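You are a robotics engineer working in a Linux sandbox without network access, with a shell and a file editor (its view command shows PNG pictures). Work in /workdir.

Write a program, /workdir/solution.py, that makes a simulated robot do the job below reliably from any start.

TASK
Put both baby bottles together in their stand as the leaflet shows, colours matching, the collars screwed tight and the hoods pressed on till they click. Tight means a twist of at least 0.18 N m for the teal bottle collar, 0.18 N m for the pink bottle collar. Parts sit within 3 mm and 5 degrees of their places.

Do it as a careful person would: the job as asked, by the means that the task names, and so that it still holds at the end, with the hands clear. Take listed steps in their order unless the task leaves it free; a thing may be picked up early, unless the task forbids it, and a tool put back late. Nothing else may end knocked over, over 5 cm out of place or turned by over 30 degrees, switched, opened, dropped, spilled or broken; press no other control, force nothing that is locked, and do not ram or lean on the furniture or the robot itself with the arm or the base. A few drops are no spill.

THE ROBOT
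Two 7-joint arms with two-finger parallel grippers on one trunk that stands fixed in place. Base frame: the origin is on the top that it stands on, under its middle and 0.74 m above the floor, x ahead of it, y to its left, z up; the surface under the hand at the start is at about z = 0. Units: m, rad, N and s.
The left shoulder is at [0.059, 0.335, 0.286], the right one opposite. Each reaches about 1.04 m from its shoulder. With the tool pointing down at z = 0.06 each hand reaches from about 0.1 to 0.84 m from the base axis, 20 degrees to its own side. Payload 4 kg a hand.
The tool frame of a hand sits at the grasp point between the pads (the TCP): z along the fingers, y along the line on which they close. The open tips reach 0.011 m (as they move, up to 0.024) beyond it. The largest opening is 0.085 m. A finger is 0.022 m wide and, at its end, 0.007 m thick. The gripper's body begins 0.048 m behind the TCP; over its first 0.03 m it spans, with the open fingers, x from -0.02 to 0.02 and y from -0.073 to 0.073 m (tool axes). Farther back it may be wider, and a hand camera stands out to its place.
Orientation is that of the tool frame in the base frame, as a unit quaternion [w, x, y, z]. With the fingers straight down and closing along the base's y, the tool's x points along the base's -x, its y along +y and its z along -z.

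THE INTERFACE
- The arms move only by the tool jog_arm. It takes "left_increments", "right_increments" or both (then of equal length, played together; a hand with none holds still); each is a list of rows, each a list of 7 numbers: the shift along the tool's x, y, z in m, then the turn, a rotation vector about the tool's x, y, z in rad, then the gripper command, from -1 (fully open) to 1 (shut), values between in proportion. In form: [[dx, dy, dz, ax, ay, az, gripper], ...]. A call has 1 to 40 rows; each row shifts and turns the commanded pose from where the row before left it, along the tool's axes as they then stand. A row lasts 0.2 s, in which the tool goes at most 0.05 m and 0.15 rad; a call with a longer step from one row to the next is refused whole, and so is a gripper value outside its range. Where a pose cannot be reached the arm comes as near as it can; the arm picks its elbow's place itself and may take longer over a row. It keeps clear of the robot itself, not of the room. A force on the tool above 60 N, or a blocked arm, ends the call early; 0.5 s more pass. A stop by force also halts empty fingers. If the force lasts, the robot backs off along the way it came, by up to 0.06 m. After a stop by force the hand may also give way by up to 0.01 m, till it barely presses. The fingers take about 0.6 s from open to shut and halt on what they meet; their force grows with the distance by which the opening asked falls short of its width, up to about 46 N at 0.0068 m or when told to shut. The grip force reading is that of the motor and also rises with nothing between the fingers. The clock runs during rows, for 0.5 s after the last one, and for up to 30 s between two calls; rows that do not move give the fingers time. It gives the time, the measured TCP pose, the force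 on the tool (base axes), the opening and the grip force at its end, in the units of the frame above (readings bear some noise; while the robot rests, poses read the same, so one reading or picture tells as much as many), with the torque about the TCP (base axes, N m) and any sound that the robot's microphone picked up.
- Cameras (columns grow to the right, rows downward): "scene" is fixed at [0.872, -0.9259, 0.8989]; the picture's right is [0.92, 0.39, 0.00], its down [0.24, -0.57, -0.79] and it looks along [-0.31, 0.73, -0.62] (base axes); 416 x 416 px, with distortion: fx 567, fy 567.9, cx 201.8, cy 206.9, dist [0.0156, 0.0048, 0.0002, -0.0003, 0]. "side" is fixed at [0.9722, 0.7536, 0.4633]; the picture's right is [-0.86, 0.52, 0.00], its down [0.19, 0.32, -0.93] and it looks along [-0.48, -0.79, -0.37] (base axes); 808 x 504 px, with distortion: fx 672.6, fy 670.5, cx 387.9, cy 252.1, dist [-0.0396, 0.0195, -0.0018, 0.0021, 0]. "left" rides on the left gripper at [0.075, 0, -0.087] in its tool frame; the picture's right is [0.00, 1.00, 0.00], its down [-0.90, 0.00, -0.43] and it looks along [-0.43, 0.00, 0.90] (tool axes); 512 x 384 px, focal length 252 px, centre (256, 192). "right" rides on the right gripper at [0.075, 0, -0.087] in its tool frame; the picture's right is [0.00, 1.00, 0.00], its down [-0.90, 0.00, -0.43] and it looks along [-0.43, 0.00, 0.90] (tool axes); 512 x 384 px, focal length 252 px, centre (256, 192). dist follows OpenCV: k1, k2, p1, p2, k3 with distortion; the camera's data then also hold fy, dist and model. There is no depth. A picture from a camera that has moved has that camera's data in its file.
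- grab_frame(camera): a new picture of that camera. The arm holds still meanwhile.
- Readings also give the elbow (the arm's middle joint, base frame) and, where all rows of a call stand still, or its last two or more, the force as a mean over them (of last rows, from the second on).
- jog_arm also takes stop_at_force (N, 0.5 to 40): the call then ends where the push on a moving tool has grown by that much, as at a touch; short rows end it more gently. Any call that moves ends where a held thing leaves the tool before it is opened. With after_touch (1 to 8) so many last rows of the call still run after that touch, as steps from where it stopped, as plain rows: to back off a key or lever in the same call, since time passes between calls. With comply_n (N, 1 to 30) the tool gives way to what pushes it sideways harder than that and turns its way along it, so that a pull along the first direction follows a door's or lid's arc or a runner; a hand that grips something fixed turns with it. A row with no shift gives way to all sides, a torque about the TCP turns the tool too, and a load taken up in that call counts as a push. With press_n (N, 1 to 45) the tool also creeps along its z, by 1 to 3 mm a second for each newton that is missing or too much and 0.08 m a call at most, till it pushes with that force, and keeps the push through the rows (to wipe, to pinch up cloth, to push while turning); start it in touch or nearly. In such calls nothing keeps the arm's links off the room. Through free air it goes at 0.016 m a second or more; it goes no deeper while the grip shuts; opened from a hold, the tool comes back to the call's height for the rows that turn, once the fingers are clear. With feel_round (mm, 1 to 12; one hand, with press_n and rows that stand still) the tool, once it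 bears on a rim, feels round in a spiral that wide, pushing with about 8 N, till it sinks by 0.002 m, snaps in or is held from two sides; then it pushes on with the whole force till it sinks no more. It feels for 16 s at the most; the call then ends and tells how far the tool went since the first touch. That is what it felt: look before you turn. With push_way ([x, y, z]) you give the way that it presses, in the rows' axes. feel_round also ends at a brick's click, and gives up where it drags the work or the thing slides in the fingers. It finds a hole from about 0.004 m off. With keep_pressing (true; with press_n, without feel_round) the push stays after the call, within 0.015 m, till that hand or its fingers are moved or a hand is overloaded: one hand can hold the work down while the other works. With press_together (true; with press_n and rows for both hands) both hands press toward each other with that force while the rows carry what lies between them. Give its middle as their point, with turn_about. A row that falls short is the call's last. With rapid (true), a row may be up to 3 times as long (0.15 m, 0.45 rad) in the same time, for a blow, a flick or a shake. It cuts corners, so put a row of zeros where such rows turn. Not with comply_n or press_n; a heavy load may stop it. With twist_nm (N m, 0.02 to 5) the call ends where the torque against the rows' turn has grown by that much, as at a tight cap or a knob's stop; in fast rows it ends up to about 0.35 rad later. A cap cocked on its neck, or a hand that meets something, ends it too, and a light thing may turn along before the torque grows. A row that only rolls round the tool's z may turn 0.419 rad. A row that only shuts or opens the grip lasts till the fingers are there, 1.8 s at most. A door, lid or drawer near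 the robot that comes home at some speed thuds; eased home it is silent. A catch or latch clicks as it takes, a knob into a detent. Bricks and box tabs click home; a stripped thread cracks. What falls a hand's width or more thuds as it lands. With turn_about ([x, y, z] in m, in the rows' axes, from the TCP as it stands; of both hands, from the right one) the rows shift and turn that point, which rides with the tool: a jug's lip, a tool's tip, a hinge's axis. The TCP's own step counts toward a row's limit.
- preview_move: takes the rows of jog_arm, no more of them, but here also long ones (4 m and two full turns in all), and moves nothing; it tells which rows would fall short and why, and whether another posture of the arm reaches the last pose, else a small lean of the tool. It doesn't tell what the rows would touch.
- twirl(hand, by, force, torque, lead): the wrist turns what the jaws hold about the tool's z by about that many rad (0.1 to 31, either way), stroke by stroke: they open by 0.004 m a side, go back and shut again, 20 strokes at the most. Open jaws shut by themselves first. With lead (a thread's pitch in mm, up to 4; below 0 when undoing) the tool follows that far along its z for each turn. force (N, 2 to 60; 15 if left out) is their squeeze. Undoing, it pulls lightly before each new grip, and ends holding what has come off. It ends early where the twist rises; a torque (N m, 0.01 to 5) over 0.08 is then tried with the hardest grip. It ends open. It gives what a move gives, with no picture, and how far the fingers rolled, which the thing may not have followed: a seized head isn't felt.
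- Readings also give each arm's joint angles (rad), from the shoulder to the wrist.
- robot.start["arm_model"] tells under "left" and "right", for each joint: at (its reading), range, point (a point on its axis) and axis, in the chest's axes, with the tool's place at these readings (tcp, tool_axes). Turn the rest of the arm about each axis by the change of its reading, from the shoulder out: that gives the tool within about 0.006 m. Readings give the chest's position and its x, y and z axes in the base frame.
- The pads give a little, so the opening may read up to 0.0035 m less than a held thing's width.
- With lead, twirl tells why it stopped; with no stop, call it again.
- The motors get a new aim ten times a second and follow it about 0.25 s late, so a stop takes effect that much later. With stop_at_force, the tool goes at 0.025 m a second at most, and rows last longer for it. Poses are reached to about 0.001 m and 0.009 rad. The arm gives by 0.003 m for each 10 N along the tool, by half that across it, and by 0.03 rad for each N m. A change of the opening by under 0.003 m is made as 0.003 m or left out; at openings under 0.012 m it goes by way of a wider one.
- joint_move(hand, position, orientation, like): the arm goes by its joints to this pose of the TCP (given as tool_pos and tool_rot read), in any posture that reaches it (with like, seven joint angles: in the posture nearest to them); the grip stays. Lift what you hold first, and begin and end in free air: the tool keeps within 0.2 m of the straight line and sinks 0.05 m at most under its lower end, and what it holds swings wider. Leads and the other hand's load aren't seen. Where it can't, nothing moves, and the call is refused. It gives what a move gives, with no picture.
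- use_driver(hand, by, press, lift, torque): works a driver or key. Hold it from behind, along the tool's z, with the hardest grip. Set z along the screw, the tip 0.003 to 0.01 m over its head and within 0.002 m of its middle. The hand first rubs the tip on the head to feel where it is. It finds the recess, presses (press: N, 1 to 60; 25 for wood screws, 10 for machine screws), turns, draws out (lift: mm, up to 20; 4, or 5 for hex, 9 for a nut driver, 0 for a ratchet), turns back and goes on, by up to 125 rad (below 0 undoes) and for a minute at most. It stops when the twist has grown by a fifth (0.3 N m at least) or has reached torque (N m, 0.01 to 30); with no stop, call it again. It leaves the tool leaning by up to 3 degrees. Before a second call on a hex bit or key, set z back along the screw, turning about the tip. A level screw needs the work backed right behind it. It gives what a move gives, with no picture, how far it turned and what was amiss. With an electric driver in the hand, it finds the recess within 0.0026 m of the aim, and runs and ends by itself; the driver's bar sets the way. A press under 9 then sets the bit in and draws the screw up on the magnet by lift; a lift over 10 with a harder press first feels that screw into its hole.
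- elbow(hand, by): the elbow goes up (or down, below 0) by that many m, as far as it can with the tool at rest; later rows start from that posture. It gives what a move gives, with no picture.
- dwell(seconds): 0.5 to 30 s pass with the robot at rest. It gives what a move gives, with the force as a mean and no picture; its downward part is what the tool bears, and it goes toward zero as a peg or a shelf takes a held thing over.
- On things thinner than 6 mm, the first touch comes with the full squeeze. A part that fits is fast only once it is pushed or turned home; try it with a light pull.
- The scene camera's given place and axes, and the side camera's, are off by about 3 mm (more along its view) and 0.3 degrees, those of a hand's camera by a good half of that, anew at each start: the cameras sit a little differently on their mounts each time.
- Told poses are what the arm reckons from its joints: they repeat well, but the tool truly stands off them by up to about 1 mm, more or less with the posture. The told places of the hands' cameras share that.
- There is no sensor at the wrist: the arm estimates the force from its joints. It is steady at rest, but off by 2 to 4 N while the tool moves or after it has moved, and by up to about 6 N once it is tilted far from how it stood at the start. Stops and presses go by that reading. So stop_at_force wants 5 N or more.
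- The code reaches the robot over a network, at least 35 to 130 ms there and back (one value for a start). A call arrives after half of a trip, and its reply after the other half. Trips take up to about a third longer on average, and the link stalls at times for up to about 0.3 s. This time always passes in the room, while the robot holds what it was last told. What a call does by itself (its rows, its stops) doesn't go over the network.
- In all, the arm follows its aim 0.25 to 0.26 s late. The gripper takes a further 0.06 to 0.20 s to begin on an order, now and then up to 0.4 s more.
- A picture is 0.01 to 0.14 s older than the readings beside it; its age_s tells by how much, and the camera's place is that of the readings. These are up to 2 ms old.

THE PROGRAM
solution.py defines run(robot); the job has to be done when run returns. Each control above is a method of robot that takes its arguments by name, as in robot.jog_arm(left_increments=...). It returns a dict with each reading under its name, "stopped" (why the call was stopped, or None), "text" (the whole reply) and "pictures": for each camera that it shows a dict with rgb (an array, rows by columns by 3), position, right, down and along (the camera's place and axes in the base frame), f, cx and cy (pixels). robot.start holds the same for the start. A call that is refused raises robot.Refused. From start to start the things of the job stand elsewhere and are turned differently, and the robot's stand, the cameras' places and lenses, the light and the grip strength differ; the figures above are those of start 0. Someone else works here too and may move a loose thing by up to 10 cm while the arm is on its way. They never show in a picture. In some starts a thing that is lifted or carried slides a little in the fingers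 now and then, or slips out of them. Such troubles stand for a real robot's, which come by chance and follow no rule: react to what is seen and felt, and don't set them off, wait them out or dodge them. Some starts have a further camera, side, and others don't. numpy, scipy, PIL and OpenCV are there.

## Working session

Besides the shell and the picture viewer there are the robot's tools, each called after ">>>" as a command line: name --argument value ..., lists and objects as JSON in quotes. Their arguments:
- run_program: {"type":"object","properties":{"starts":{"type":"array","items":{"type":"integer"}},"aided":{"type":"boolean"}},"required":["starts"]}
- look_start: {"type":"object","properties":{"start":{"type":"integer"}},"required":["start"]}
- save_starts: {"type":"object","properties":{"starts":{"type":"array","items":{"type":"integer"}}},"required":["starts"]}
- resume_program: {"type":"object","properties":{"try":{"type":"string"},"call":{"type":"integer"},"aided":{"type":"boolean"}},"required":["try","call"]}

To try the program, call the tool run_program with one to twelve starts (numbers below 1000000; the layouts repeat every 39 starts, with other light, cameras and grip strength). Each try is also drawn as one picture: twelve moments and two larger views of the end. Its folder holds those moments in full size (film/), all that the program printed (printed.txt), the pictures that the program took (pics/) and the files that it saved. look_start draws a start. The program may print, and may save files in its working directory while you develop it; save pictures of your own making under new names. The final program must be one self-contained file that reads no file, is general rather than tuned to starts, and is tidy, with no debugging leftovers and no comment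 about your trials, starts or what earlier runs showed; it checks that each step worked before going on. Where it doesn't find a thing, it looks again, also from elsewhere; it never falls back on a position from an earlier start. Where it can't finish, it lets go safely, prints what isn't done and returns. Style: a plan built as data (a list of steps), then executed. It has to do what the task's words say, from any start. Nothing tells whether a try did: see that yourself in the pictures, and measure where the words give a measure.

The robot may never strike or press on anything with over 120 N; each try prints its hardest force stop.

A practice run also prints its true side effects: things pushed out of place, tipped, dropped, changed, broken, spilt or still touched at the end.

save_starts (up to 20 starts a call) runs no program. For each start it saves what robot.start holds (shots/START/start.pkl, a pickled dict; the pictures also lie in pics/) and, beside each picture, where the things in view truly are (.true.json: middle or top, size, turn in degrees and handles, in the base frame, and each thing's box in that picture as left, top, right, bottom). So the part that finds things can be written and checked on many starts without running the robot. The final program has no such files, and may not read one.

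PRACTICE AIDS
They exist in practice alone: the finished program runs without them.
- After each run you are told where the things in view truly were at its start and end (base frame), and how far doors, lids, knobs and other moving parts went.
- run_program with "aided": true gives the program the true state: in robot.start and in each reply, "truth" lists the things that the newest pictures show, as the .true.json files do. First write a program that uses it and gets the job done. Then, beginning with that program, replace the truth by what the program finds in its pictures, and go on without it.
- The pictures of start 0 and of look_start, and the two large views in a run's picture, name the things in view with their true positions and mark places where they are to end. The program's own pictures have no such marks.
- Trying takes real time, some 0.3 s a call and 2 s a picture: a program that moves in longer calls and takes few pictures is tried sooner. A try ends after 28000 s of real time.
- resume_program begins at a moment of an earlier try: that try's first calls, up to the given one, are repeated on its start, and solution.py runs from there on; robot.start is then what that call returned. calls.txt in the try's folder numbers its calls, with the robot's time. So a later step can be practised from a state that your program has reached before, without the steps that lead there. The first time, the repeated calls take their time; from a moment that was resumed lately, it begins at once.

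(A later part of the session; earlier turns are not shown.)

```bash
cd /workdir; cat src/h_planner.py
```

```text
# ---------------------------------------------------------------- planning moves

CAMERA = frame((0.075, 0, -0.087), np.array([(0, 1, 0), (-0.9, 0, -0.43), (-0.43, 0, 0.9)]).T)
FIELD = np.array([1.0, 0.75])
SAFE_FLOOR = 0.115
STANDOFF, LIFT, PARTING = 0.055, 0.075, 0.14
PLAY = 0.02
SLANTS = np.radians([0, 12, -12, 24, -24, 36, -36, 46, -46, 56, -56])
STEEP_SLANTS = np.radians(np.arange(60, 301, 15))
YAWS = np.radians(np.arange(0, 360, 15))
LEVEL_LEAN = 1.6
HANDOVER_COST = 1.3
MEETING_SPOTS = np.array(list(product((0.42, 0.5, 0.58), (-0.18, 0, 0.18), (0.2, 0.27))))
ELBOW_ROOM = np.vstack([circle(*ring) for ring in ((25, 20), (45, 25), (65, 60), (85, 100))])
# Ways to straddle a part: the play between it and the open fingers, an offset, and a cost.
STRADDLES = ((PLAY, 0, 0), (0.012, 0, 0.3), (PLAY, 0.007, 0.4), (PLAY, -0.007, 0.4),
             (0.012, 0.004, 0.7), (0.012, -0.004, 0.7), (0.007, 0, 0.9))


@dataclass(eq=False)
class Hold:
    """A tool's pose in a part's frame, the part's width there, and a cost."""
    pose: np.ndarray
    girth: float
    cost: float


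@dataclass
class Move:
    """Where an arm is to work, how it holds the part there, and the path to near it."""
    arm: Arm
    pose: np.ndarray
    hold: Hold = None
    opening: float = FULL_OPENING
    path: list = None


def cheapest_first(options):
    """The choices out of (cost, choice) pairs that have a finite cost, in order of it."""
    return [choice for cost, choice in sorted(options, key=lambda pair: pair[0]) if cost < np.inf]


def spun(pose, yaw):
    return pose @ frame(rotation=turn(UP * yaw))


def hold_at(part, height, slant, tip, girth, cost):
    """A hold with a point of the pads, given from their tip, on the part's axis; if it fits."""
    pose = tool_pose(UP * height, 0, [0, slant, 0]) @ frame(np.subtract(tip, UP * reach(girth)))
    palm = carry(part.pose @ pose, lattice(finger_slabs(0)[-1], 0.01))
    return [Hold(pose, girth, cost)] if part.gap(palm).min() > 0.002 else []


def top_holds(part):
    """Holds from which a part can be stood up; the pads' lower corner keeps its height."""
    grip = GRIPS[part.kind]
    for (rank, tips), slant in product(enumerate(grip.tips), SLANTS):
        sine, cosine = np.sin(slant), np.cos(slant)
        aside, back = 0.006 * sine, 0.003 + 0.009 * sine ** 2
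        height = tips + (0.011 - abs(aside)) * abs(sine) + back * cosine
        yield from hold_at(part, height, slant, (aside, 0, back), grip.width,
                           0.15 * rank + 0.3 * bool(slant) + slant ** 2)


def side_holds(part):
    """Holds from the side or from below, after which a part has to change hands."""
    for (rank, (height, girth)), slant in product(enumerate(GRIPS[part.kind].waists), STEEP_SLANTS):
        for depth, cost in ((0.008, 0), (0.004, 0.2)):
            yield from hold_at(part, height, slant, (0, 0, depth), girth, 0.15 * rank + cost)


def upright_tool(seat, foot, yaw):
    """The tool's pose that stands a part, held at seat, upright on a given foot."""
    lean = swing(tool_pose(foot, yaw)[:3, :3] @ seat[:3, 2], UP)
    pose = tool_pose(foot, yaw, lean)
    return shifted(pose, -pose[:3, :3] @ seat[:3, 3])


def easy_yaw(arm, point):
    """The yaw that leaves the wrist's last joint near the middle of its range."""
    x, y, _ = point - arm.shoulder
    return np.arctan2(y, x) + np.pi


def strain(arm, pose, most_lean=1.25):
    """A cost for an awkward tool pose; endless where the wrist is out of the arm's range."""
    stretch = np.linalg.norm(backed(pose, 0.31)[:3, 3] - arm.shoulder)
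    if not 0.27 < stretch < 0.715 or -pose[2, 2] < np.cos(most_lean):
        return np.inf
    yaw, lean = yaw_and_lean(pose)
    nearby = np.linalg.norm((arm.pose - pose)[:2, 3]) < 0.16
    turns = np.abs(wrapped(yaw - np.array([easy_yaw(arm, pose[:3, 3]), arm.yaw])))
    return turns @ [0.1, 0.15 * nearby] + lean @ lean + 10 * max(stretch - 0.68, 0)


def aimed(point, ray, distance, rotation):
    """A tool pose whose camera has a point at a distance along a ray, given in the tool's axes."""
    return frame(point - rotation @ (CAMERA[:3, 3] + unit(ray) * distance), rotation)


def sight_margin(pose, balls, point):
    """The angle by which a hand's camera sees a point clear of its fingers, load and borders."""
    ray = unit(carry(inverse(pose @ CAMERA), point))
    near = carry(inverse(CAMERA), balls[balls[:, 2] > -0.06, :3])
    nearest = np.arccos((near @ ray / np.linalg.norm(near, axis=1)).max())
    return min(nearest, *(np.arctan(FIELD) - np.arctan2(np.abs(ray[:2]), ray[2])))


def swept(pose, girth, distance):
    """Points of a hand that opens from a part and draws back."""
    stages = [(girth, 0)] + [(girth + PLAY, back) for back in np.linspace(0, distance, 4)]
    return np.vstack([carry(backed(pose, back), hand_balls(width)[:, :3])
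                      for width, back in stages])


class Planner:
    """Finds tool poses and paths that an arm can reach and that are clear of the scene."""

    def __init__(self, rig, scene):
        self.rig, self.scene = rig, scene

    @staticmethod
    def balls(arm):
        """Balls that cover a hand and its load, in the tool's frame."""
        if not arm.load:
            return hand_balls(max(arm.width, arm.asked))
        points = carry(arm.seat, np.vstack(arm.load.solids)[::3])
        return np.vstack([hand_balls(arm.width), np.c_[points, np.full(len(points), 0.002)]])

    def gap(self, points, arm=None, without=None):
        """How far points are from the scene and, if they are an arm's, from the other arm."""
        gaps = self.scene.gap(points, without)
        if arm is None:
            return gaps
        other = self.rig.other(arm)
        hand = carry(other.pose, [(0.02, 0, z) for z in (-0.24, -0.17, -0.1, -0.03)])
        balls = np.vstack([other.chain.link_balls(other.joints), np.c_[hand, np.full(4, 0.09)]])
        distances = cdist(points.reshape(-1, 3), balls[:, :3]) - balls[:, 3]
        return np.minimum(gaps, distances.min(axis=1).reshape(gaps.shape))

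    def room(self, poses, balls, arm=None, without=None):
        """The least room that balls in the tool's frame have in any of some poses."""
        points = np.array([carry(pose, balls[:, :3]) for pose in poses])
        return (self.gap(points, arm, without) - balls[:, 3]).min()

    def room_in_clutter(self, poses, balls):
        points = np.array([carry(pose, balls[:, :3]) for pose in poses])
        return (self.scene.clutter_gap(points) - balls[:, 3]).min()

    def crowding(self, poses, balls, without):
        """A cost for working close to things, to clutter or to the boards; endless in touch."""
        if self.room(poses[:1], balls[::4], without=without) < -0.002:
            return np.inf
        room, clutter = self.room(poses, balls, without=without), self.room_in_clutter(poses, balls)
        low = max(BOARD_TOP + 0.003 - carry(poses[0], balls[:, :3])[:, 2].min(), 0)
        return (np.inf if room < -0.002 else
                40 * max(0.012 - room, 0) + np.clip(80 * (0.008 - clutter), 0, 1.5) + 30 * low)

    def can_follow(self, arm, path):
        trail = arm.chain.follow(arm.joints, path)
        if trail is None:
            return False
        links = np.vstack([arm.chain.link_balls(joints)[3:] for joints in trail[::2] + trail[-1:]])
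        return self.gap(links[:, :3], arm).min() > FAR - 1e-6

    @staticmethod
    def waypoints(arm, goal, balls):
        """Ways to a goal: straight, over things, by the shoulder, or first out of a tight spot."""
        def raised(pose, floor):
            return shifted(pose, UP * max(floor - carry(pose, balls[:, :3])[:, 2].min(), 0))

        start = arm.pose
        step = inverse(start) @ goal
        if np.linalg.norm(step[:3, 3]) < 0.12 and np.trace(step[:3, :3]) > 2.9:
            yield [start], [goal]
        for floor in (SAFE_FLOOR, 0.18, 0.29):
            yield [start, raised(start, floor)], [raised(goal, floor), goal]
        for floor, end, ends in product((0.18, 0.29), (start, goal), (SAFE_FLOOR, 0.0)):
            spot = arm.shoulder + 0.42 * unit((end[:3, 3] - arm.shoulder) * [1, 1, 0])
            hubs = [raised(tool_pose(spot * [1, 1, 0], yaw_and_lean(pose)[0]), floor)
                    for pose in (start, goal)]
            yield [start, raised(start, ends), hubs[0]], [hubs[1], raised(goal, ends), goal]
        for away in (backed(start, 0.08), shifted(start, [0, 0.1 * arm.outward, 0.02])):
            yield [start, away, raised(away, SAFE_FLOOR)], [raised(goal, SAFE_FLOOR), goal]

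    def route(self, arm, goal, onward=()):
        """A clear path to a goal, after which the arm can go onward; or None."""
        balls, ends = self.balls(arm), [arm.pose, goal]
        wanted = min(0.015, self.room(ends, balls, arm) - 0.002)
        wanted_in_clutter = min(0.005, self.room_in_clutter(ends, balls) - 0.005)
        for outward, inward in self.waypoints(arm, goal, balls):
            for across in sorted((glide(outward[-1], inward[0], n) for n in (0, 1, -1)), key=len):
                path = through(outward) + across + through(inward)
                if (self.can_follow(arm, path + list(onward))
                        and self.room(path, balls, arm) > wanted
                        and self.room_in_clutter(path, balls) > wanted_in_clutter):
                    return path
        return None

    def first_route(self, arm, goals):
        """A path to the first of some goals that is clear and within reach; or None."""
        balls = self.balls(arm)
        for goal in goals:
            if strain(arm, goal, LEVEL_LEAN) < np.inf and self.room([goal], balls, arm) > 0.012:
                path = self.route(arm, goal)
                if path:
                    return path
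        return None

    def reach_any(self, arm, goals, purpose):
        path = self.first_route(arm, goals)
        if not path:
            raise Setback(f"the {arm.side} arm has no way to {purpose}")
        return path

    def viewpoint(self, arm, point, yaw, side, nearest):
        """A path to where the camera sees a point from one side, past the fingers."""
        outward, points = unit(np.cross(-UP, point - arm.shoulder)), self.balls(arm)[:, :3]
        goals = [aimed(point, (-0.15, 0.42 * side, 1), nearest + farther,
                       tool_pose(point, yaw + turned, outward * lean)[:3, :3])
                 for lean, turned, farther in product((0, 0.4, -0.4, 0.7),
                                                      (0, 0.8, -0.8, 1.6, -1.6, np.pi),
                                                      (0, 0.04, 0.08, 0.13, 0.2))]
        high = [goal for goal in goals if carry(goal, points)[:, 2].min() > SAFE_FLOOR]
        return self.reach_any(arm, high, "look")

    def vantage(self, arm, point):
        """A path to where the camera sees the other hand's load from the side; or None."""
        ray, closing, options = (-0.16, 0, 1), self.rig.other(arm).pose[:3, 1], []
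        bearings = np.linspace(-1.2, 1.2, 7)
        for bearing, yaw, distance in product(bearings, YAWS[::3], (0.26, 0.32, 0.39)):
            sight = unit([np.sin(bearing), -np.cos(bearing) * arm.outward, -0.62])
            upright = tool_pose(point, yaw)[:3, :3]
            goal = aimed(point, ray, distance, turn(swing(upright @ ray, sight)) @ upright)
            cost = 0.3 * abs(bearing) - 1.5 * abs(sight @ closing) + 6 * distance
            options.append((cost + strain(arm, goal), goal))
        return self.first_route(arm, cheapest_first(options))

    def threshold(self, arm, pose, top):
        """A path to where a part hangs beside its place, with the top of its stack in view."""
        seat, balls, options = SEATS[arm.load.kind], self.balls(arm), []
        hover = shifted(pose, UP * (max(seat.clear, SAFE_FLOOR) - seat.home))
        for spoke, distance, rise in product(SPOKES[::2], (0.085, 0.11), (0, 0.03)):
            goal = shifted(hover, spoke * distance + UP * rise)
            cost = (self.scene.hazard(arm.load.middle_at(goal @ arm.seat)) + strain(arm, goal)
                    + 8 * max(0.22 - sight_margin(goal, balls, top), 0)
                    + 3 * (np.linalg.norm((goal - arm.pose)[:3, 3]) + distance + rise))
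            options.append((cost, goal))
        return self.reach_any(arm, cheapest_first(options), "come near the stand")

    def stand_back(self, arm):
        """Take an arm out to its own side, high over the table; by its joints if need be."""
        if arm.pose[1, 3] * arm.outward > 0.44 and arm.pose[2, 3] > 0.3:
            return
        spots = [np.array([ahead, 0.46 * arm.outward, 0.34]) for ahead in (0.44, 0.3)]
        goals = [tool_pose(spot, easy_yaw(arm, spot) + yaw)
                 for spot, yaw in product(spots, (0, 1, -1, 2, -2, np.pi))]
        path = self.first_route(arm, goals)
        if path:
            arm.move(path)
            if arm.is_wound_up():
                arm.unwind(arm.pose)
        else:
            away = unit((spots[0] - arm.pose[:3, 3]) * [1, 1, 0])
            above = [shifted(arm.pose, away * far + UP * (height - arm.pose[2, 3]))
                     for height, far in product((0.42, 0.36), (0.2, 0.1, 0))]
            arm.move(self.reach_any(arm, above, "stand back"))
            arm.unwind(shifted(goals[0], UP * 0.05))

    def engage(self, arm):
        """Get the other arm out of this one's way."""
        self.stand_back(self.rig.other(arm))
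        return arm

    def grasp(self, part, arms):
        """The best grasp of a part from which it can get to its place; or None.

        Each check takes longer than the one before, so only the cheapest option gets its next.
        """
        options, onward_costs = [], {}
        holds = [(hold, 0) for hold in top_holds(part)]
        holds += [(hold, HANDOVER_COST) for hold in side_holds(part)]
        for (hold, extra), yaw, (rank, arm) in product(holds, YAWS, enumerate(arms)):
            pose = spun(part.pose, yaw) @ hold.pose
            cost = hold.cost + extra + 0.6 * rank + strain(arm, pose)
            for play, offset, worse in STRADDLES if cost < np.inf else ():
                move = Move(arm, shifted(pose, pose[:3, 1] * offset), hold, hold.girth + play)
                options.append((cost + worse, len(options), "crowding", extra, move))
        heapq.heapify(options)
        while options and options[0][0] < np.inf:
            cost, index, pending, extra, move = heapq.heappop(options)
            arm, pose, hold = move.arm, move.pose, move.hold
            if pending == "crowding":
                cost += self.grasp_crowding(part, move)
                heapq.heappush(options, (cost, index, "sequel", extra, move))
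            elif pending == "sequel":
                if (arm, hold) not in onward_costs:
                    onward_costs[arm, hold] = self.sequel_cost(arm, part, hold)
                cost += onward_costs[arm, hold] - extra
                heapq.heappush(options, (cost, index, "route", 0, move))
            else:
                start = backed(pose, STANDOFF)
                move.path = self.route(arm, start, through([start, pose, shifted(pose, UP * LIFT)]))
                if move.path:
                    return move
        return None

    def grasp_crowding(self, part, move):
        pose, wide = move.pose, hand_balls(move.opening)
        if carry(pose, wide[:, :3])[:, 2].min() < min(part.lowest_at(part.pose), BOARD_TOP) + 0.002:
            return np.inf
        cost = self.crowding([pose] + glide(pose, backed(pose, STANDOFF), stride=0.02), wide, part)
        shut = hand_balls(move.hold.girth)
        return cost if cost < np.inf and self.room([pose], shut, without=part) > -0.002 else np.inf

    def sequel_cost(self, arm, part, hold):
        """What it takes to get a part to its place once it is held like this."""
        seat = inverse(hold.pose)
        if self.placements(arm, part, seat, self.scene.place_of(part)):
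            return 0
        return HANDOVER_COST if any(self.handovers(arm, part, hold)) else np.inf

    def pushes(self, part):
        """Lines along which a fingertip pushes a part into the open: cost, start and end."""
        body, floor = carry(part.pose, np.vstack(part.solids)[::3]), part.lowest_at(part.pose)
        bulk = part.bulk_at(part.pose) * [1, 1, 0]
        for way, length in product(SPOKES[::2], (0.035, 0.065, 0.1)):
            rooms = [self.scene.gap(body + way * far + UP * 0.004, part).min()
                     for far in np.linspace(0, length, 6)]
            goal = bulk + way * length
            forward = self.scene.forwardness(goal)
            if (min(rooms) > min(rooms[0], 0.002) - 0.002 and self.scene.clutter_gap(goal) > 0.04
                    and forward < max(self.scene.forwardness(bulk), 1)):
                along, across = (body - bulk) @ way, (body - bulk) @ np.cross(UP, way)
                behind = min(along[np.abs(across) < 0.02], default=-part.radius) - 0.013
                tip = bulk + way * behind + UP * max(floor + 0.004, BOARD_TOP + 0.003)
                cramped = np.mean(self.scene.gap(goal + ELBOW_ROOM, part) < 0.012)
                yield 8 * cramped + 5 * length + forward, tip - way * 0.008, tip + way * length

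    def nudge(self, part, arm):
        """How to push a part that can't be gripped: a move to the start, and the end; or None."""
        balls, options = hand_balls(0.0), []
        leans = [np.zeros(3), *SPOKES[::6] * 0.3, *SPOKES[::6] * 0.6]
        for (cost, start, end), yaw, lean in product(self.pushes(part), YAWS[::2], leans):
            tip = start + UP * 0.01 * np.linalg.norm(lean)
            pose = backed(tool_pose(tip, yaw, lean), reach(0.0))
            options.append((cost + strain(arm, pose), (pose, shifted(pose, end - start))))
        for pose, end in cheapest_first(options):
            above = shifted(pose, UP * STANDOFF)
            if (self.room([pose, end], balls[::5], without=part) > 0
                    and self.room(glide(above, pose, stride=0.02), balls) > 0
                    and self.room(glide(pose, end, stride=0.02), balls, without=part) > 0):
                path = self.route(arm, above, through([above, pose, end, shifted(end, UP * LIFT)]))
                if path:
                    return Move(arm, pose, opening=0.0, path=path), end
        return None

    def lift(self, arm):
        """A path up for a part just gripped; a lying one first comes clear of what it touches."""
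        balls, best = self.balls(arm), (-np.inf, None)
        lying = abs(arm.load.pose[2, 2]) < 0.8
        for shift in [np.zeros(3)] + list(SPOKES[::3] * 0.02 + UP * 0.006) * bool(lying):
            aside = shifted(arm.pose, shift + UP * 0.004)
            path = glide(aside, shifted(aside, UP * LIFT), stride=0.02)
            merit = min(self.room([aside] + path, balls), 0.004) - 0.05 * np.linalg.norm(shift)
            best = max(best, (merit, [aside] + path), key=lambda option: option[0])
        return best[1]

    def placements(self, arm, part, seat, place):
        """Tool poses that stand a part in a place with room to let go, the best first."""
        wide, options = hand_balls(GRIPS[part.kind].width + PLAY), []
        rise = UP * (SEATS[part.kind].clear - SEATS[part.kind].home)
        for yaw in YAWS if -seat[2, 2] > np.cos(max(SLANTS) + 0.15) else ():
            pose = upright_tool(seat, place[:3, 3], yaw)
            cost = max(strain(arm, pose), strain(arm, shifted(pose, rise)))
            if cost < np.inf:
                poses = [pose, shifted(pose, rise / 2), backed(pose, 0.03)]
                options.append((cost + self.crowding(poses, wide, part), pose))
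        return cheapest_first(options)

    def placement(self, arm, place):
        """How to bring a held part to a place, with a path to where it hangs clear; or None."""
        seat = SEATS[arm.load.kind]
        for pose in self.placements(arm, arm.load, arm.seat, place):
            start = shifted(pose, UP * (seat.clear - seat.home))
            path = self.route(arm, start, through([start, pose, backed(pose, STANDOFF)]))
            if path:
                return Move(arm, pose, path=path)
        return None

    def approach(self, arm, pose):
        """A path to where a hand can go straight on to a part that the other one holds."""
        start = backed(pose, PARTING)
        return self.route(arm, start, glide(start, pose))

    def handovers(self, giver, part, hold):
        """Pairs of a pose in which to offer a part, and the hold that the other hand takes."""
        taker, place = self.rig.other(giver), self.scene.place_of(part)
        giving = cKDTree(swept(hold.pose, hold.girth, 0.06))
        for top in sorted(top_holds(part), key=lambda top: top.cost):
            takes = [Hold(spun(np.eye(4), yaw) @ top.pose, top.girth, top.cost) for yaw in YAWS]
            rooms = [min(giving.query(swept(take.pose, take.girth, 0.06),
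                                      distance_upper_bound=0.02)[0].min(), 0.02) for take in takes]
            if max(rooms) > 0.009 and self.placements(taker, part, inverse(top.pose), place):
                takes = [take for take, room in zip(takes, rooms) if room > max(rooms) - 0.001]
                yield from islice(self.meetings(giver, part, hold, takes), 16)

    def meetings(self, giver, part, hold, takes):
        """Poses in mid-air where both arms are at ease with a part between them."""
        taker, middle = self.rig.other(giver), carry(inverse(hold.pose), UP * part.height / 2)
        spots = [(self.scene.hazard(spot) + 2 * spot[2] + np.linalg.norm(spot - part.middle), spot)
                 for spot in MEETING_SPOTS]
        for spot in cheapest_first(spots):
            options = []
            for lean, yaw, take in product((0, 0.4, 0.8, 1.2, 1.5), YAWS, takes):
                pose = tool_pose((0, 0, 0), yaw, [-lean * giver.outward, 0, 0])
                pose = shifted(pose, spot - carry(pose, middle))
                other = pose @ inverse(hold.pose) @ take.pose
                if other[1, 2] * giver.outward > -0.1:
                    cost = strain(giver, pose, LEVEL_LEAN) + strain(taker, other, LEVEL_LEAN)
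                    options.append((cost, (pose, other, take)))
            for pose, other, take in cheapest_first(options)[:3]:
                points = np.vstack([swept(pose, hold.girth, PARTING),
                                    swept(other, take.girth, PARTING)])[::3]
                if points[:, 2].min() > SAFE_FLOOR and self.scene.gap(points, part).min() > 0.025:
                    yield pose, take
```

```bash
cd /workdir; cat src/i_eyes.py
```

```text
# ---------------------------------------------------------------- looking

# Stations of the survey: how far ahead, how far to the arm's own side, and the tool's yaw.
SURVEYS = (
    ((0.42, 0.24, 0.0), (0.60, 0.24, 0.0), (0.55, 0.24, 1.6), (0.54, 0.24, 3.1), (0.36, 0.24, 3.1)),
    ((0.30, 0.36, 3.1), (0.45, 0.42, 4.2), (0.62, 0.36, 3.1), (0.62, 0.18, 1.6), (0.36, 0.18, 1.6)),
)
SURVEY_HEIGHT = 0.33
CLOSE = 0.2
SEARCH_ORDER = ("collar", "hood", "bottle", "vent", "nipple")
HELD_FAST = (0.0005, 0.0005, 0.0005, 0.005, 0.005, 0.005)
HELD_LOOSELY = (0.005, 0.0006, 0.006, 0.03, 0.2, 0.03)
# Ways in which a held part may have moved: down its axis, across the pads, and turned.
SLIDES = list(product((0, 0.008, 0.016, 0.026, 0.038), (0, 0.007, -0.007), (0, 0.3, -0.3)))
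IN_PLACE = (0.003, 0.003, 0.001, 0.01, 0.01, 0.01)
IN_STAND = (0.002, 0.002, 0.0005, 0.02, 0.02, 0.02)


class Eyes:
    """The hand cameras, and what they tell about the scene."""

    def __init__(self, rig, scene, planner):
        self.rig, self.scene, self.planner = rig, scene, planner
        self.mounts, self.balances = {arm.side: np.zeros(6) for arm in rig.arms}, {}

    def photograph(self, arm):
        picture = self.rig.robot.grab_frame(camera=arm.side)["pictures"][arm.side]
        view = View(picture, arm.side, arm.pose, arm.width).remount(self.mounts[arm.side])
        return view.develop(self.balances[arm.side]) if self.balances else view

    def look(self, arm):
        """A new view of the table, with any part in the fingers masked out."""
        view = self.photograph(arm)
        if arm.load:
            view.hide(arm.load.solids, arm.load.pose)
        return view

    def inspect_load(self, arm, point):
        """Measure a held part with both cameras; returns their views of what is round a point."""
        part, watcher = arm.load, self.rig.other(arm)
        hand = finger_slabs(arm.width) + wrist_slabs()
        path, sidelong = self.planner.vantage(watcher, (part.middle + point) / 2), []
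        if path:
            watcher.move(path)
            sidelong.append(self.photograph(watcher))
        for view in sidelong:
            side = carry(inverse(arm.pose), view.camera[:3, 3])[1]
            view.hide([slab for slab in hand if slab[:, 1].mean() * side > -1e-6], arm.pose)
        views = sidelong + [self.photograph(arm)]
        if part.kind != "nipple":  # too faint to measure here, and it centres itself on the vent
            self.measure_load(arm, views)
        for view in sidelong:
            view.hide(hand, arm.pose)
        for view in views:
            view.hide(part.solids, part.pose)
        return views

    @staticmethod
    def measure_load(arm, views):
        """Notice whether a held part gives to the pads, and whether it has slid between them."""
        part, tool, axes = arm.load, arm.pose, arm.pose[:3, :3]

        def as_held(factor):
            part.squash(factor)
            return fit(part, part.pose, views, HELD_FAST, spans=(4, 3, 3), axes=axes).support

        narrowest = min(arm.width / arm.girth, 1.0) if part.kind in SOFT_KINDS else 1.0
        unmoved = as_held(max((1.0, narrowest), key=as_held))
        best = Fit(part.pose, 0, 0)
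        for down, across, angle in SLIDES:
            if best.support < 0.75 and down < 0.6 * part.height:
                start = frame((across, 0, 0), turn((0, angle, 0))) @ arm.seat @ frame(-UP * down)
                found = fit(part, tool @ start, views, HELD_LOOSELY, axes=axes)
                best = max(best, found, key=lambda found: found.support)
        if part.distance_to(best.pose) > 0.003 and best.support > max(unmoved + 0.15, 0.35):
            part.pose, arm.seat = best.pose, inverse(tool) @ best.pose

    def circle(self, point, distance=CLOSE):
        """Views of a point from four sides."""
        arm = self.planner.engage(self.rig.arms_for(point)[0])
        return [view for yaw in easy_yaw(arm, point) + np.array([-0.8, 0.8])
                for view in self.look_round(arm, point, yaw, distance)]

    def look_round(self, arm, point, yaw, distance=CLOSE):
        """Views of a point from both sides, the nearer side first."""
        across = tool_pose(point, yaw)[:3, 1] @ (point - arm.pose[:3, 3])
        views = []
        for side in (1, -1) if across > 0 else (-1, 1):
            arm.move(self.planner.viewpoint(arm, point, yaw, side, distance))
            views.append(self.look(arm))
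        return views

    def sweep(self, stations):
        """Views of the whole table, taken with both arms."""
        views = []
        for ahead, aside, yaw in stations:
            paths = {}
            for arm in self.rig.arms:
                goals = [tool_pose((ahead, aside * arm.outward, SURVEY_HEIGHT + rise),
                                   (yaw + turned) * arm.outward)
                         for turned, rise in product((0, 0.5, -0.5, 1.5, -1.5), (0, 0.08))]
                paths[arm] = self.planner.reach_any(arm, goals, "survey the table")
            self.rig.move(paths)
            views += [self.look(arm) for arm in self.rig.arms]
        return views

    def survey(self):
        """Find everything, and settle the cameras' colours and mounts on the way."""
        scene, views = self.scene, []
        things = [scene.leaflet, scene.stand] + [scene.parts[kind, hue]
                                                 for kind in SEARCH_ORDER for hue in HUES]
        for stations in SURVEYS:
            views += self.sweep(stations)
            for side in self.mounts:
                own = [view for view in views if view.side == side]
                self.balances[side] = Balance(own)
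                for view in own:
                    view.develop(self.balances[side])
            volume = Volume(views)
            for thing in things:
                if thing.pose is None:
                    self.search(thing, volume)
            if all(thing.pose is not None for thing in things):
                break
        if scene.leaflet.pose is None or scene.stand.pose is None:
            raise Setback("the leaflet or the stand is nowhere to be seen")
        scene.holders.clear()
        scene.sort_twins()
        self.calibrate(views, [thing for thing in things if thing.pose is not None])
        scene.map_clutter(views)

    def calibrate(self, views, things):
        """Settle the cameras' mounts; only the stand and the vents are at a known height."""
        scene = self.scene
        marks = [thing for thing in things if thing is not scene.leaflet]
        anchors = [scene.stand] + [mark for mark in marks if mark.is_holstered(mark.pose)]
        spreads = [LEVEL if mark in anchors else AFLOAT for mark in marks]
        for span in (6, 4, 4):
            for anchor in anchors:
                anchor.pose, _ = grounded(anchor, anchor.pose)
            for side in self.mounts:
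                own = [view for view in views if view.side == side]
                self.mounts[side] = mount_error(own, marks, spreads, span)
                for view in own:
                    view.remount(self.mounts[side])
            for mark, spread in zip(marks, spreads):
                mark.pose = fit(mark, mark.pose, views, spread, marks, spans=(6, 4, 3)).pose
        for thing in things:
            scene.put(thing, rest(thing, thing.pose, views, scene.located()).pose)

    def search(self, thing, volume, fallen=False):
        """Look for a thing on the table; a fallen one may also have landed on something."""
        scene = self.scene
        if scene.leaflet.pose is not None and not volume.forgetful:
            volume.forget(scene.leaflet)
        perches = [np.ones_like(volume.seen[0], bool)]
        if fallen and thing.solids:
            perches += [np.abs(scene.gap(cells, thing)) < 0.02 for cells in volume.cells[1:]]
        found = search(thing, volume, scene.located() + scene.ghosts, np.array(perches))
        if found:
            scene.put(thing, found.pose)
        return bool(found)

    def find(self, thing, spot):
        """Look for a lost thing round the spot where it last was, then all over the table."""
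        views = self.circle(spot * [1, 1, 0] + UP * 0.06, 0.27)
        if thing.solids and self.is_seated(thing, views):
            return
        nearby = Volume(views, spot[:2] - 0.22, spot[:2] + 0.22, 0.17)
        for gone in self.review(views):
            self.search(gone, nearby, fallen=True)
        self.scene.ghosts.clear()
        if self.track_down(thing, nearby):
            return
        for stations in SURVEYS:
            views = views + self.sweep(stations)
            if self.track_down(thing, Volume(views, top=0.17)):
                return
        raise Setback(f"the {thing.name} is nowhere to be seen")

    def track_down(self, thing, volume):
        """Take a close look at the likeliest places of a thing, till it is at one of them."""
        for _ in range(3):
            if thing.state == "loose" or self.search(thing, volume, fallen=True):
                found = refit(thing, thing.pose, self.circle(thing.middle), self.scene.located())
                twin = any(thing.is_mistaken_for(part, found.pose) for part in self.scene.located())
                if found.support > 0.45 and not twin:
                    self.scene.put(thing, found.pose)
                    return True
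                self.scene.ghosts.append(replace(thing))
                thing.state = "lost"
        return False

    def review(self, views):
        """Fit anew the loose parts that most of some views show; returns those that have gone."""
        gone = []
        for part in self.scene.located():
            if part.state == "loose" and sum(in_view(view, part, part.pose) for view in views) > 2:
                found = rest(part, part.pose, views, self.scene.located())
                if found.support < 0.3:
                    part.state = "lost"
                    gone.append(part)
                else:
                    self.scene.put(part, found.pose)
        return gone

    def confirm(self, thing, views):
        """Fit a loose thing anew; it counts as lost unless the newest view shows it there."""
        others = self.scene.located()
        found = refit(thing, thing.pose, views, others)
        newest = fit(thing, found.pose, views[-1:], RESTING, others, spans=(3,))
        if min(found.support, newest.support) < 0.3:
            thing.state = "lost"
            raise Setback(f"the {thing.name} isn't where it was")
        self.scene.put(thing, found.pose)

    def sight_stack(self, hue, views):
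        """Where the top of a stack, or its empty hole, is: as an offset from its due place."""
        scene = self.scene
        self.confirm(scene.stand, views)
        stack = scene.stack(hue)
        if not stack:
            return np.zeros(3)
        found = fit(stack[0], stack[0].pose, views, IN_STAND, scene.located(), riders=stack[1:])
        top = stack[-1].middle
        return (carry(found.pose @ inverse(stack[0].pose), top) - top) * [1, 1, 0]

    def is_seated(self, part, views):
        """Whether a part is seen to sit in its place; if not, it counts as loose or lost."""
        place, last = self.scene.place_of(part), part.pose
        part.pose, part.state = place, "seated"
        snug, free = (fit(part, place, views, spread, self.scene.located())
                      for spread in (IN_PLACE, FREE))
        found = free if free.support > snug.support + 0.12 else snug
        x, y, z = part.middle_at(found.pose) - part.middle
        askew = np.hypot(x, y) > 0.007 or abs(z) > 0.0065 or found.pose[2, 2] < np.cos(0.17)
        if found.support < (0.6 if askew else 0.3) or found.points < 25:
            part.pose, part.state = last, "lost"
        elif askew:
            self.scene.put(part, found.pose)
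        return part.state == "seated"
```

```bash
cd /workdir; cat src/j_job.py
```

```text
# ---------------------------------------------------------------- the job

ATTEMPTS = 10
SCREW_GRIP_HEIGHT = 0.0365
COLLAR_CROWN = 0.047
MOST_STROKES = 7
SCREW_PRESS = 32
SCREW_STROKE = 4.4
TIGHT_TWIST = 0.22


@dataclass(frozen=True)
class Step:
    """One thing to do to one part, and the state that the part is in once it is done."""
    action: str
    kind: str
    hue: str
    outcome: str

    def __str__(self):
        return f"{self.action.replace('_', ' ')} the {self.hue} {self.kind}"


PUTTING_IN = [("set_in", "set"), ("check", "seated")]
LEAFLET = (
    ("bottle", PUTTING_IN),
    ("vent", PUTTING_IN),
    ("nipple", PUTTING_IN),
    ("collar", PUTTING_IN + [("screw_tight", "fastened")]),
    ("hood", PUTTING_IN + [("press_on", "fastened")]),
)
PLAN = [Step(action, kind, hue, outcome)
        for kind, actions in LEAFLET for hue in HUES for action, outcome in actions]


class Worker:
    """Carries out the steps of the plan."""

    def __init__(self, robot):
        self.rig, self.scene = Rig(robot), Scene()
        self.planner = Planner(self.rig, self.scene)
        self.eyes = Eyes(self.rig, self.scene, self.planner)
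        self.engage = self.planner.engage
        self.origins, self.jolted = {}, set()

    def set_in(self, part):
        if part.state != "held":
            self.empty_hands()
        if part.state == "lost":
            self.find(part)
        if part.state == "loose":
            arm = self.pick_up(part)
            if self.scene.is_on_neck(part):
                self.let_in(arm, self.scene.place_of(part), arm.yaw, 0.015)
            else:
                arm.move(self.planner.lift(arm))
        for arm in self.rig.loaded_arms():
            for below in self.scene.stack(part.hue)[-1:]:
                if below in self.jolted and below.state == "seated":
                    self.check(below)
            if not self.planner.placement(self.engage(arm), self.scene.place_of(part)):
                arm = self.engage(self.hand_over(arm))
            self.set_down(arm, part)

    def find(self, thing):
        spot = thing.middle_at(self.scene.place_of(thing) if thing.pose is None else thing.pose)
        self.eyes.find(thing, spot)

    def check(self, part):
        arm = min(self.rig.arms, key=lambda arm: np.linalg.norm(arm.pose[:3, 3] - part.middle))
        views = self.eyes.look_round(self.engage(arm), part.middle, arm.yaw)
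        self.eyes.confirm(self.scene.stand, views)
        self.jolted.discard(part)
        if not self.eyes.is_seated(part, views):
            raise Setback(f"the {part.name} doesn't sit in its place")

    def pick_up(self, part):
        """Look closely at a loose part and grip it; returns the arm that holds it."""
        eyes, arms = self.eyes, self.rig.arms_for(part.middle)
        self.engage(arms[0])
        move = self.plan_grasp(part, arms)
        arm = self.engage(move.arm)
        arm.asked = FULL_OPENING
        views = eyes.look_round(arm, part.middle, yaw_and_lean(move.pose)[0])
        eyes.confirm(part, views)
        for _ in range(3):
            move, before = self.plan_grasp(part, [arm]), part.pose
            arm.asked = move.opening
            arm.move(move.path)
            views.append(eyes.look(arm))
            eyes.confirm(part, views)
            sway, middle = swing(before[:3, 2], part.pose[:3, 2]), part.middle_at(before)
            if np.linalg.norm(sway) < 0.1 and np.linalg.norm(part.middle - middle) < 0.005:
                break
        else:
            raise Setback(f"the {part.name} can't be made out")
        pose = frame(part.middle, turn(sway)) @ frame(-middle) @ move.pose
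        self.origins.setdefault(part, part.pose)
        self.close_on(arm, part, pose, move.hold)
        return arm

    def plan_grasp(self, part, arms):
        """A way to grip a part; if it is in a tight spot, room is made for the next try."""
        move = self.planner.grasp(part, arms)
        if move:
            return move
        nudge = None if part.is_holstered(part.pose) else self.planner.nudge(part, arms[0])
        if nudge:
            self.push_out(part, *nudge)
        else:
            self.move_neighbour(part)
        raise Setback(f"there was no room to grip the {part.name}")

    def move_neighbour(self, part):
        """Take up the nearest loose part that can be gripped, and stand it a little way off."""
        for other in self.scene.neighbours(part):
            if self.planner.grasp(other, self.rig.arms_for(other.middle)):
                arm = self.pick_up(other)
                arm.move(self.planner.lift(arm))
                self.empty_hands()
                break

    @staticmethod
    def push_out(part, move, end):
        """Push a part into the open with a fingertip."""
        arm, push = move.arm, end[:3, 3] - move.pose[:3, 3]
        arm.asked = move.opening
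        arm.move(move.path)
        part.pose, part.state = shifted(part.pose, push), "lost"
        if arm.feel_towards(move.pose) < 0.004:
            arm.feel_towards(end)
        clear = shifted(arm.pose, UP * 0.004 - unit(push) * 0.006)
        arm.move(through([arm.pose, clear, shifted(clear, UP * LIFT)]))

    def close_on(self, arm, part, pose, hold):
        """Bring the open fingers round a part, and grip it."""
        arm.move(glide(arm.pose, backed(pose, STANDOFF)))
        if arm.feel_towards(pose, stride=0.005) > 0.003:
            tips = [(0, side * (arm.width / 2 + 0.005), reach(arm.width)) for side in (1, -1)]
            self.scene.bumps += [(x, y, 0.008, z) for x, y, z in carry(arm.pose, tips)]
            raise Setback(f"the fingers met something beside the {part.name}")
        if not arm.grip(part, hold.girth, force=6.5 if part.state == "held" else 2.0):
            raise Setback(f"the fingers met no {part.name}")
        miss = inverse(arm.pose) @ pose
        miss[1, 3] = 0
        arm.take(part, miss @ inverse(hold.pose))

    def hand_over(self, giver):
        """Pass a part to the other hand, which takes it from above."""
        part, taker, planner = giver.load, self.rig.other(giver), self.planner
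        for pose, hold in planner.handovers(giver, part, Hold(inverse(giver.seat), giver.girth, 0)):
            path = planner.route(giver, pose, glide(pose, backed(pose, PARTING)))
            if path and planner.approach(taker, pose @ giver.seat @ hold.pose):
                break
        else:
            raise Setback(f"there is no way to hand the {part.name} over")
        giver.move(path)
        offered = part.pose
        self.eyes.inspect_load(giver, part.middle)
        if part.distance_to(offered) > 0.006:
            raise Setback(f"the {part.name} has slid in the fingers")
        path = planner.approach(taker, part.pose @ hold.pose)
        if not path:
            planner.stand_back(taker)
            path = planner.approach(taker, part.pose @ hold.pose)
        if not path:
            raise Setback(f"the {taker.side} arm has no way to the {part.name}")
        taker.asked = hold.girth + PLAY
        taker.move(path)
        self.close_on(taker, part, part.pose @ hold.pose, hold)
        giver.load = None
        self.draw_back(giver, PARTING)
        return taker

    def set_down(self, arm, part):
        scene, eyes, seat = self.scene, self.eyes, SEATS[part.kind]
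        place = scene.place_of(part)
        top = place[:3, 3] + UP * (seat.clear - seat.home - 0.015)
        arm.move(self.planner.threshold(arm, self.way_to(arm, place).pose, top))
        offset = eyes.sight_stack(part.hue, eyes.inspect_load(arm, top))
        place = shifted(scene.place_of(part), offset)
        self.let_in(arm, place, self.bring_over(self.engage(arm), place), seat.clear - seat.home)

    def let_in(self, arm, place, yaw, height):
        """Lower a held part into its place from some height, and let go once it is down."""
        part, seat = arm.load, SEATS[arm.load.kind]
        hover = self.lower_onto(arm, place, yaw, height)
        if seat.release < part.pose[2, 3] < seat.clear - 0.004:
            arm.feel_round()
        if part.pose[2, 3] > seat.release:
            arm.move(glide(arm.pose, hover))
            raise Setback(f"the {part.name} doesn't go in")
        arm.unload("set").pose = self.scene.place_of(part)
        self.draw_back(arm, STANDOFF)

    def empty_hands(self):
        """Stand any held part near where it first was, or else lay it back as it was taken."""
        for arm in self.rig.loaded_arms():
            part, place = arm.load, self.scene.free_place(arm.load, self.origins[arm.load])
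            if self.planner.placement(self.engage(arm), place):
                self.lower_onto(arm, place, self.bring_over(arm, place), 0.03)
            else:
                above = [shifted(arm.taken_at, UP * rise) for rise in (0.04, 0.06, 0.09)]
                arm.move(self.planner.reach_any(arm, above, f"lay the {part.name} down"))
                arm.feel_towards(arm.taken_at, stride=0.003)
            self.scene.put(arm.unload("loose"), part.pose)
            self.draw_back(arm, STANDOFF)

    def way_to(self, arm, place):
        move = self.planner.placement(arm, place)
        if not move:
            raise Setback(f"there is no way to set the {arm.load.name} down")
        return move

    def bring_over(self, arm, place):
        """Bring a held part to where it hangs clear over a place; returns the tool's yaw."""
        move = self.way_to(arm, place)
        arm.move(move.path)
        return yaw_and_lean(move.pose)[0]

    @staticmethod
    def lower_onto(arm, place, yaw, height):
        """Lower a held part onto a place till it touches; returns the tool's pose above it."""
        pose = upright_tool(arm.seat, place[:3, 3], yaw)
        hover = shifted(pose, UP * height)
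        arm.move(glide(arm.pose, hover, stride=0.015))
        arm.feel_towards(shifted(pose, -UP * 0.003), stride=0.003)
        return hover

    @staticmethod
    def draw_back(arm, distance):
        arm.open_to(arm.girth + PLAY)
        arm.move(glide(arm.pose, backed(arm.pose, distance), stride=0.02))

    def stack_top(self, part):
        """The arm that is to work on a seated part, and the point on its axis at its foot."""
        self.empty_hands()
        arm = self.engage(self.rig.arms_for(part.middle)[0])
        views = self.eyes.look_round(arm, part.middle, easy_yaw(arm, part.middle))
        offset = self.eyes.sight_stack(part.hue, views)
        return arm, self.scene.place_of(part)[:3, 3] + offset

    def hover_over(self, arm, point, height):
        """Bring the upright tool over a point; returns its pose at that point."""
        goals = [tool_pose(point + UP * height, arm.yaw + yaw) for yaw in (0, 1, -1, 2, -2, np.pi)]
        arm.move(self.planner.reach_any(arm, goals, "reach over the stand"))
        return tool_pose(point, arm.yaw)

    def screw_tight(self, collar):
        """Turn the collar while pressing on it, so that the bottle stays put till it is tight."""
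        arm, foot = self.stack_top(collar)
        arm.asked, press = GRIPS["collar"].width + PLAY, SCREW_PRESS
        spot = self.hover_over(arm, foot + UP * (SCREW_GRIP_HEIGHT + 0.001), 0.06)[:3, 3]
        for _ in range(MOST_STROKES):
            way = np.sign(arm.chain.forward(arm.joints)[2][6] @ arm.pose[:3, 2])
            arm.move(rolled(arm.pose, -way * arm.joints[6] - SCREW_STROKE / 2, 0.17))
            self.grip_crown(arm, tool_pose(spot, arm.yaw))
            spot[2], sunk, twist = self.stroke(arm, press)
            arm.move(glide(arm.pose, tool_pose(spot + UP * 0.025, arm.yaw)))
            if sunk < 0.0006 and spot[2] < TIGHT_COLLAR + SCREW_GRIP_HEIGHT + 0.003:
                if twist > TIGHT_TWIST:
                    collar.state = "fastened"
                    collar.pose = self.scene.place_of(collar)
                    break
                press = min(press + 5, 42)
        arm.move(glide(arm.pose, backed(arm.pose, 0.045)))
        if collar.state != "fastened":
            raise Setback(f"the {collar.name} doesn't come tight")

    @staticmethod
    def grip_crown(arm, pose):
        """Grip the narrow top of a collar, with the fingertips just over its shoulder."""
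        for _ in range(5):
            arm.move(glide(arm.pose, backed(pose, 0.01)))
            arm.feel_towards(pose)
            arm.open_to(COLLAR_CROWN - 0.009)
            gripping = arm.is_gripping()
            if gripping and abs(arm.width - COLLAR_CROWN) < 0.004:
                return
            too_low = arm.width > COLLAR_CROWN
            arm.open_to(GRIPS["collar"].width + PLAY)
            pose = backed(pose, 0.002 if too_low else -0.003)
        raise Setback("the fingers missed the collar")

    @staticmethod
    def stroke(arm, press):
        """One turn of the wrist; returns the height reached, its late descent, and the twist."""
        twists, heights = [], []
        for _ in range(4):
            arm.press(rolled(arm.pose, SCREW_STROKE / 4, 0.11), press)
            twists.append(arm.reading("wrist_torque")[2])
            heights.append(arm.pose[2, 3])
        arm.ease_off()
        arm.open_to(GRIPS["collar"].width + PLAY)
        twist = np.mean(twists[1:]) - arm.reading("wrist_torque")[2]
        return heights[-1] + 0.001, heights[0] - heights[-1], twist

    def press_on(self, hood):
        """Press the hood's crown with shut fingertips till it clicks."""
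        arm, foot = self.stack_top(hood)
        arm.asked = 0.0
        pose = self.hover_over(arm, foot + UP * (hood.height + reach(0.0)), 0.03)
        arm.feel_towards(backed(pose, -0.005), stride=0.003)
        for force in (20, 30, 38, 45):
            arm.press([arm.pose] * 8, force)
            if "snap" in self.rig.reply["text"]:
                hood.state = "fastened"
                break
        arm.ease_off()
        arm.move(glide(arm.pose, backed(pose, 0.03)))
        arm.asked = FULL_OPENING
        if hood.state != "fastened":
            hood.state = "set"
            raise Setback(f"the {hood.name} didn't click")

    def recover(self):
        """After a setback, doubt what sits loosely near a hand, and draw low hands back up."""
        for part, arm in product(self.scene.located(), self.rig.arms):
            if part.state == "seated" and np.linalg.norm(arm.pose[:3, 3] - part.middle) < 0.15:
                self.jolted.add(part)
        for arm in self.rig.arms:
            with suppress(Setback):
                arm.play([arm.pose])
            if not arm.load:
                arm.open_to(max(arm.width + 0.01, 0.06))
            if arm.pose[2, 3] < 0.22:
                clear = backed(arm.pose, 0.0 if arm.load else 0.04)
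                above = shifted(clear, UP * 0.06)
                arm.play(glide(arm.pose, clear, stride=0.02) + glide(clear, above))

    def attempt(self, action, *arguments):
        """Try something, and recover if it fails; returns whether it worked."""
        try:
            action(*arguments)
            return True
        except (Setback, ValueError) as setback:  # the latter from a degenerate fit or plan
            print(f"setback: {setback}")
            with suppress(Setback):
                self.recover()
            return False

    def insist(self, action, *arguments):
        return any(self.attempt(action, *arguments) for _ in range(3))

    def take(self, step, afresh):
        """Take one step; afresh, it begins with both hands empty and out of the way."""
        if afresh:
            self.clear_hands()
        if self.scene.stand.state == "lost":
            self.find(self.scene.stand)
        getattr(self, step.action)(self.scene.parts[step.kind, step.hue])

    def open_steps(self, plan):
        return [step for step in plan
                if not self.scene.parts[step.kind, step.hue].has_reached(step.outcome)]

    def carry_out(self, plan):
        """Always take the first open step; give a bottle up when a step of it keeps failing."""
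        failures = Counter()
        while steps := self.open_steps(plan):
            step = steps[0]
            failures[step] += not self.attempt(self.take, step, failures[step] % 3 == 2)
            if failures[step] == ATTEMPTS:
                plan = [other for other in plan if other.hue != step.hue]

    def clear_hands(self):
        """Put down whatever is still held, and take both hands out of the way."""
        self.insist(self.empty_hands)
        for arm in self.rig.arms:
            self.insist(self.planner.stand_back, arm)


def run(robot):
    worker = Worker(robot)
    if worker.insist(worker.eyes.survey):
        worker.carry_out(PLAN)
    worker.clear_hands()
    undone = [str(step) for step in worker.open_steps(PLAN)]
    print("not done: " + "; ".join(undone) if undone else "done: both bottles are put together")
```

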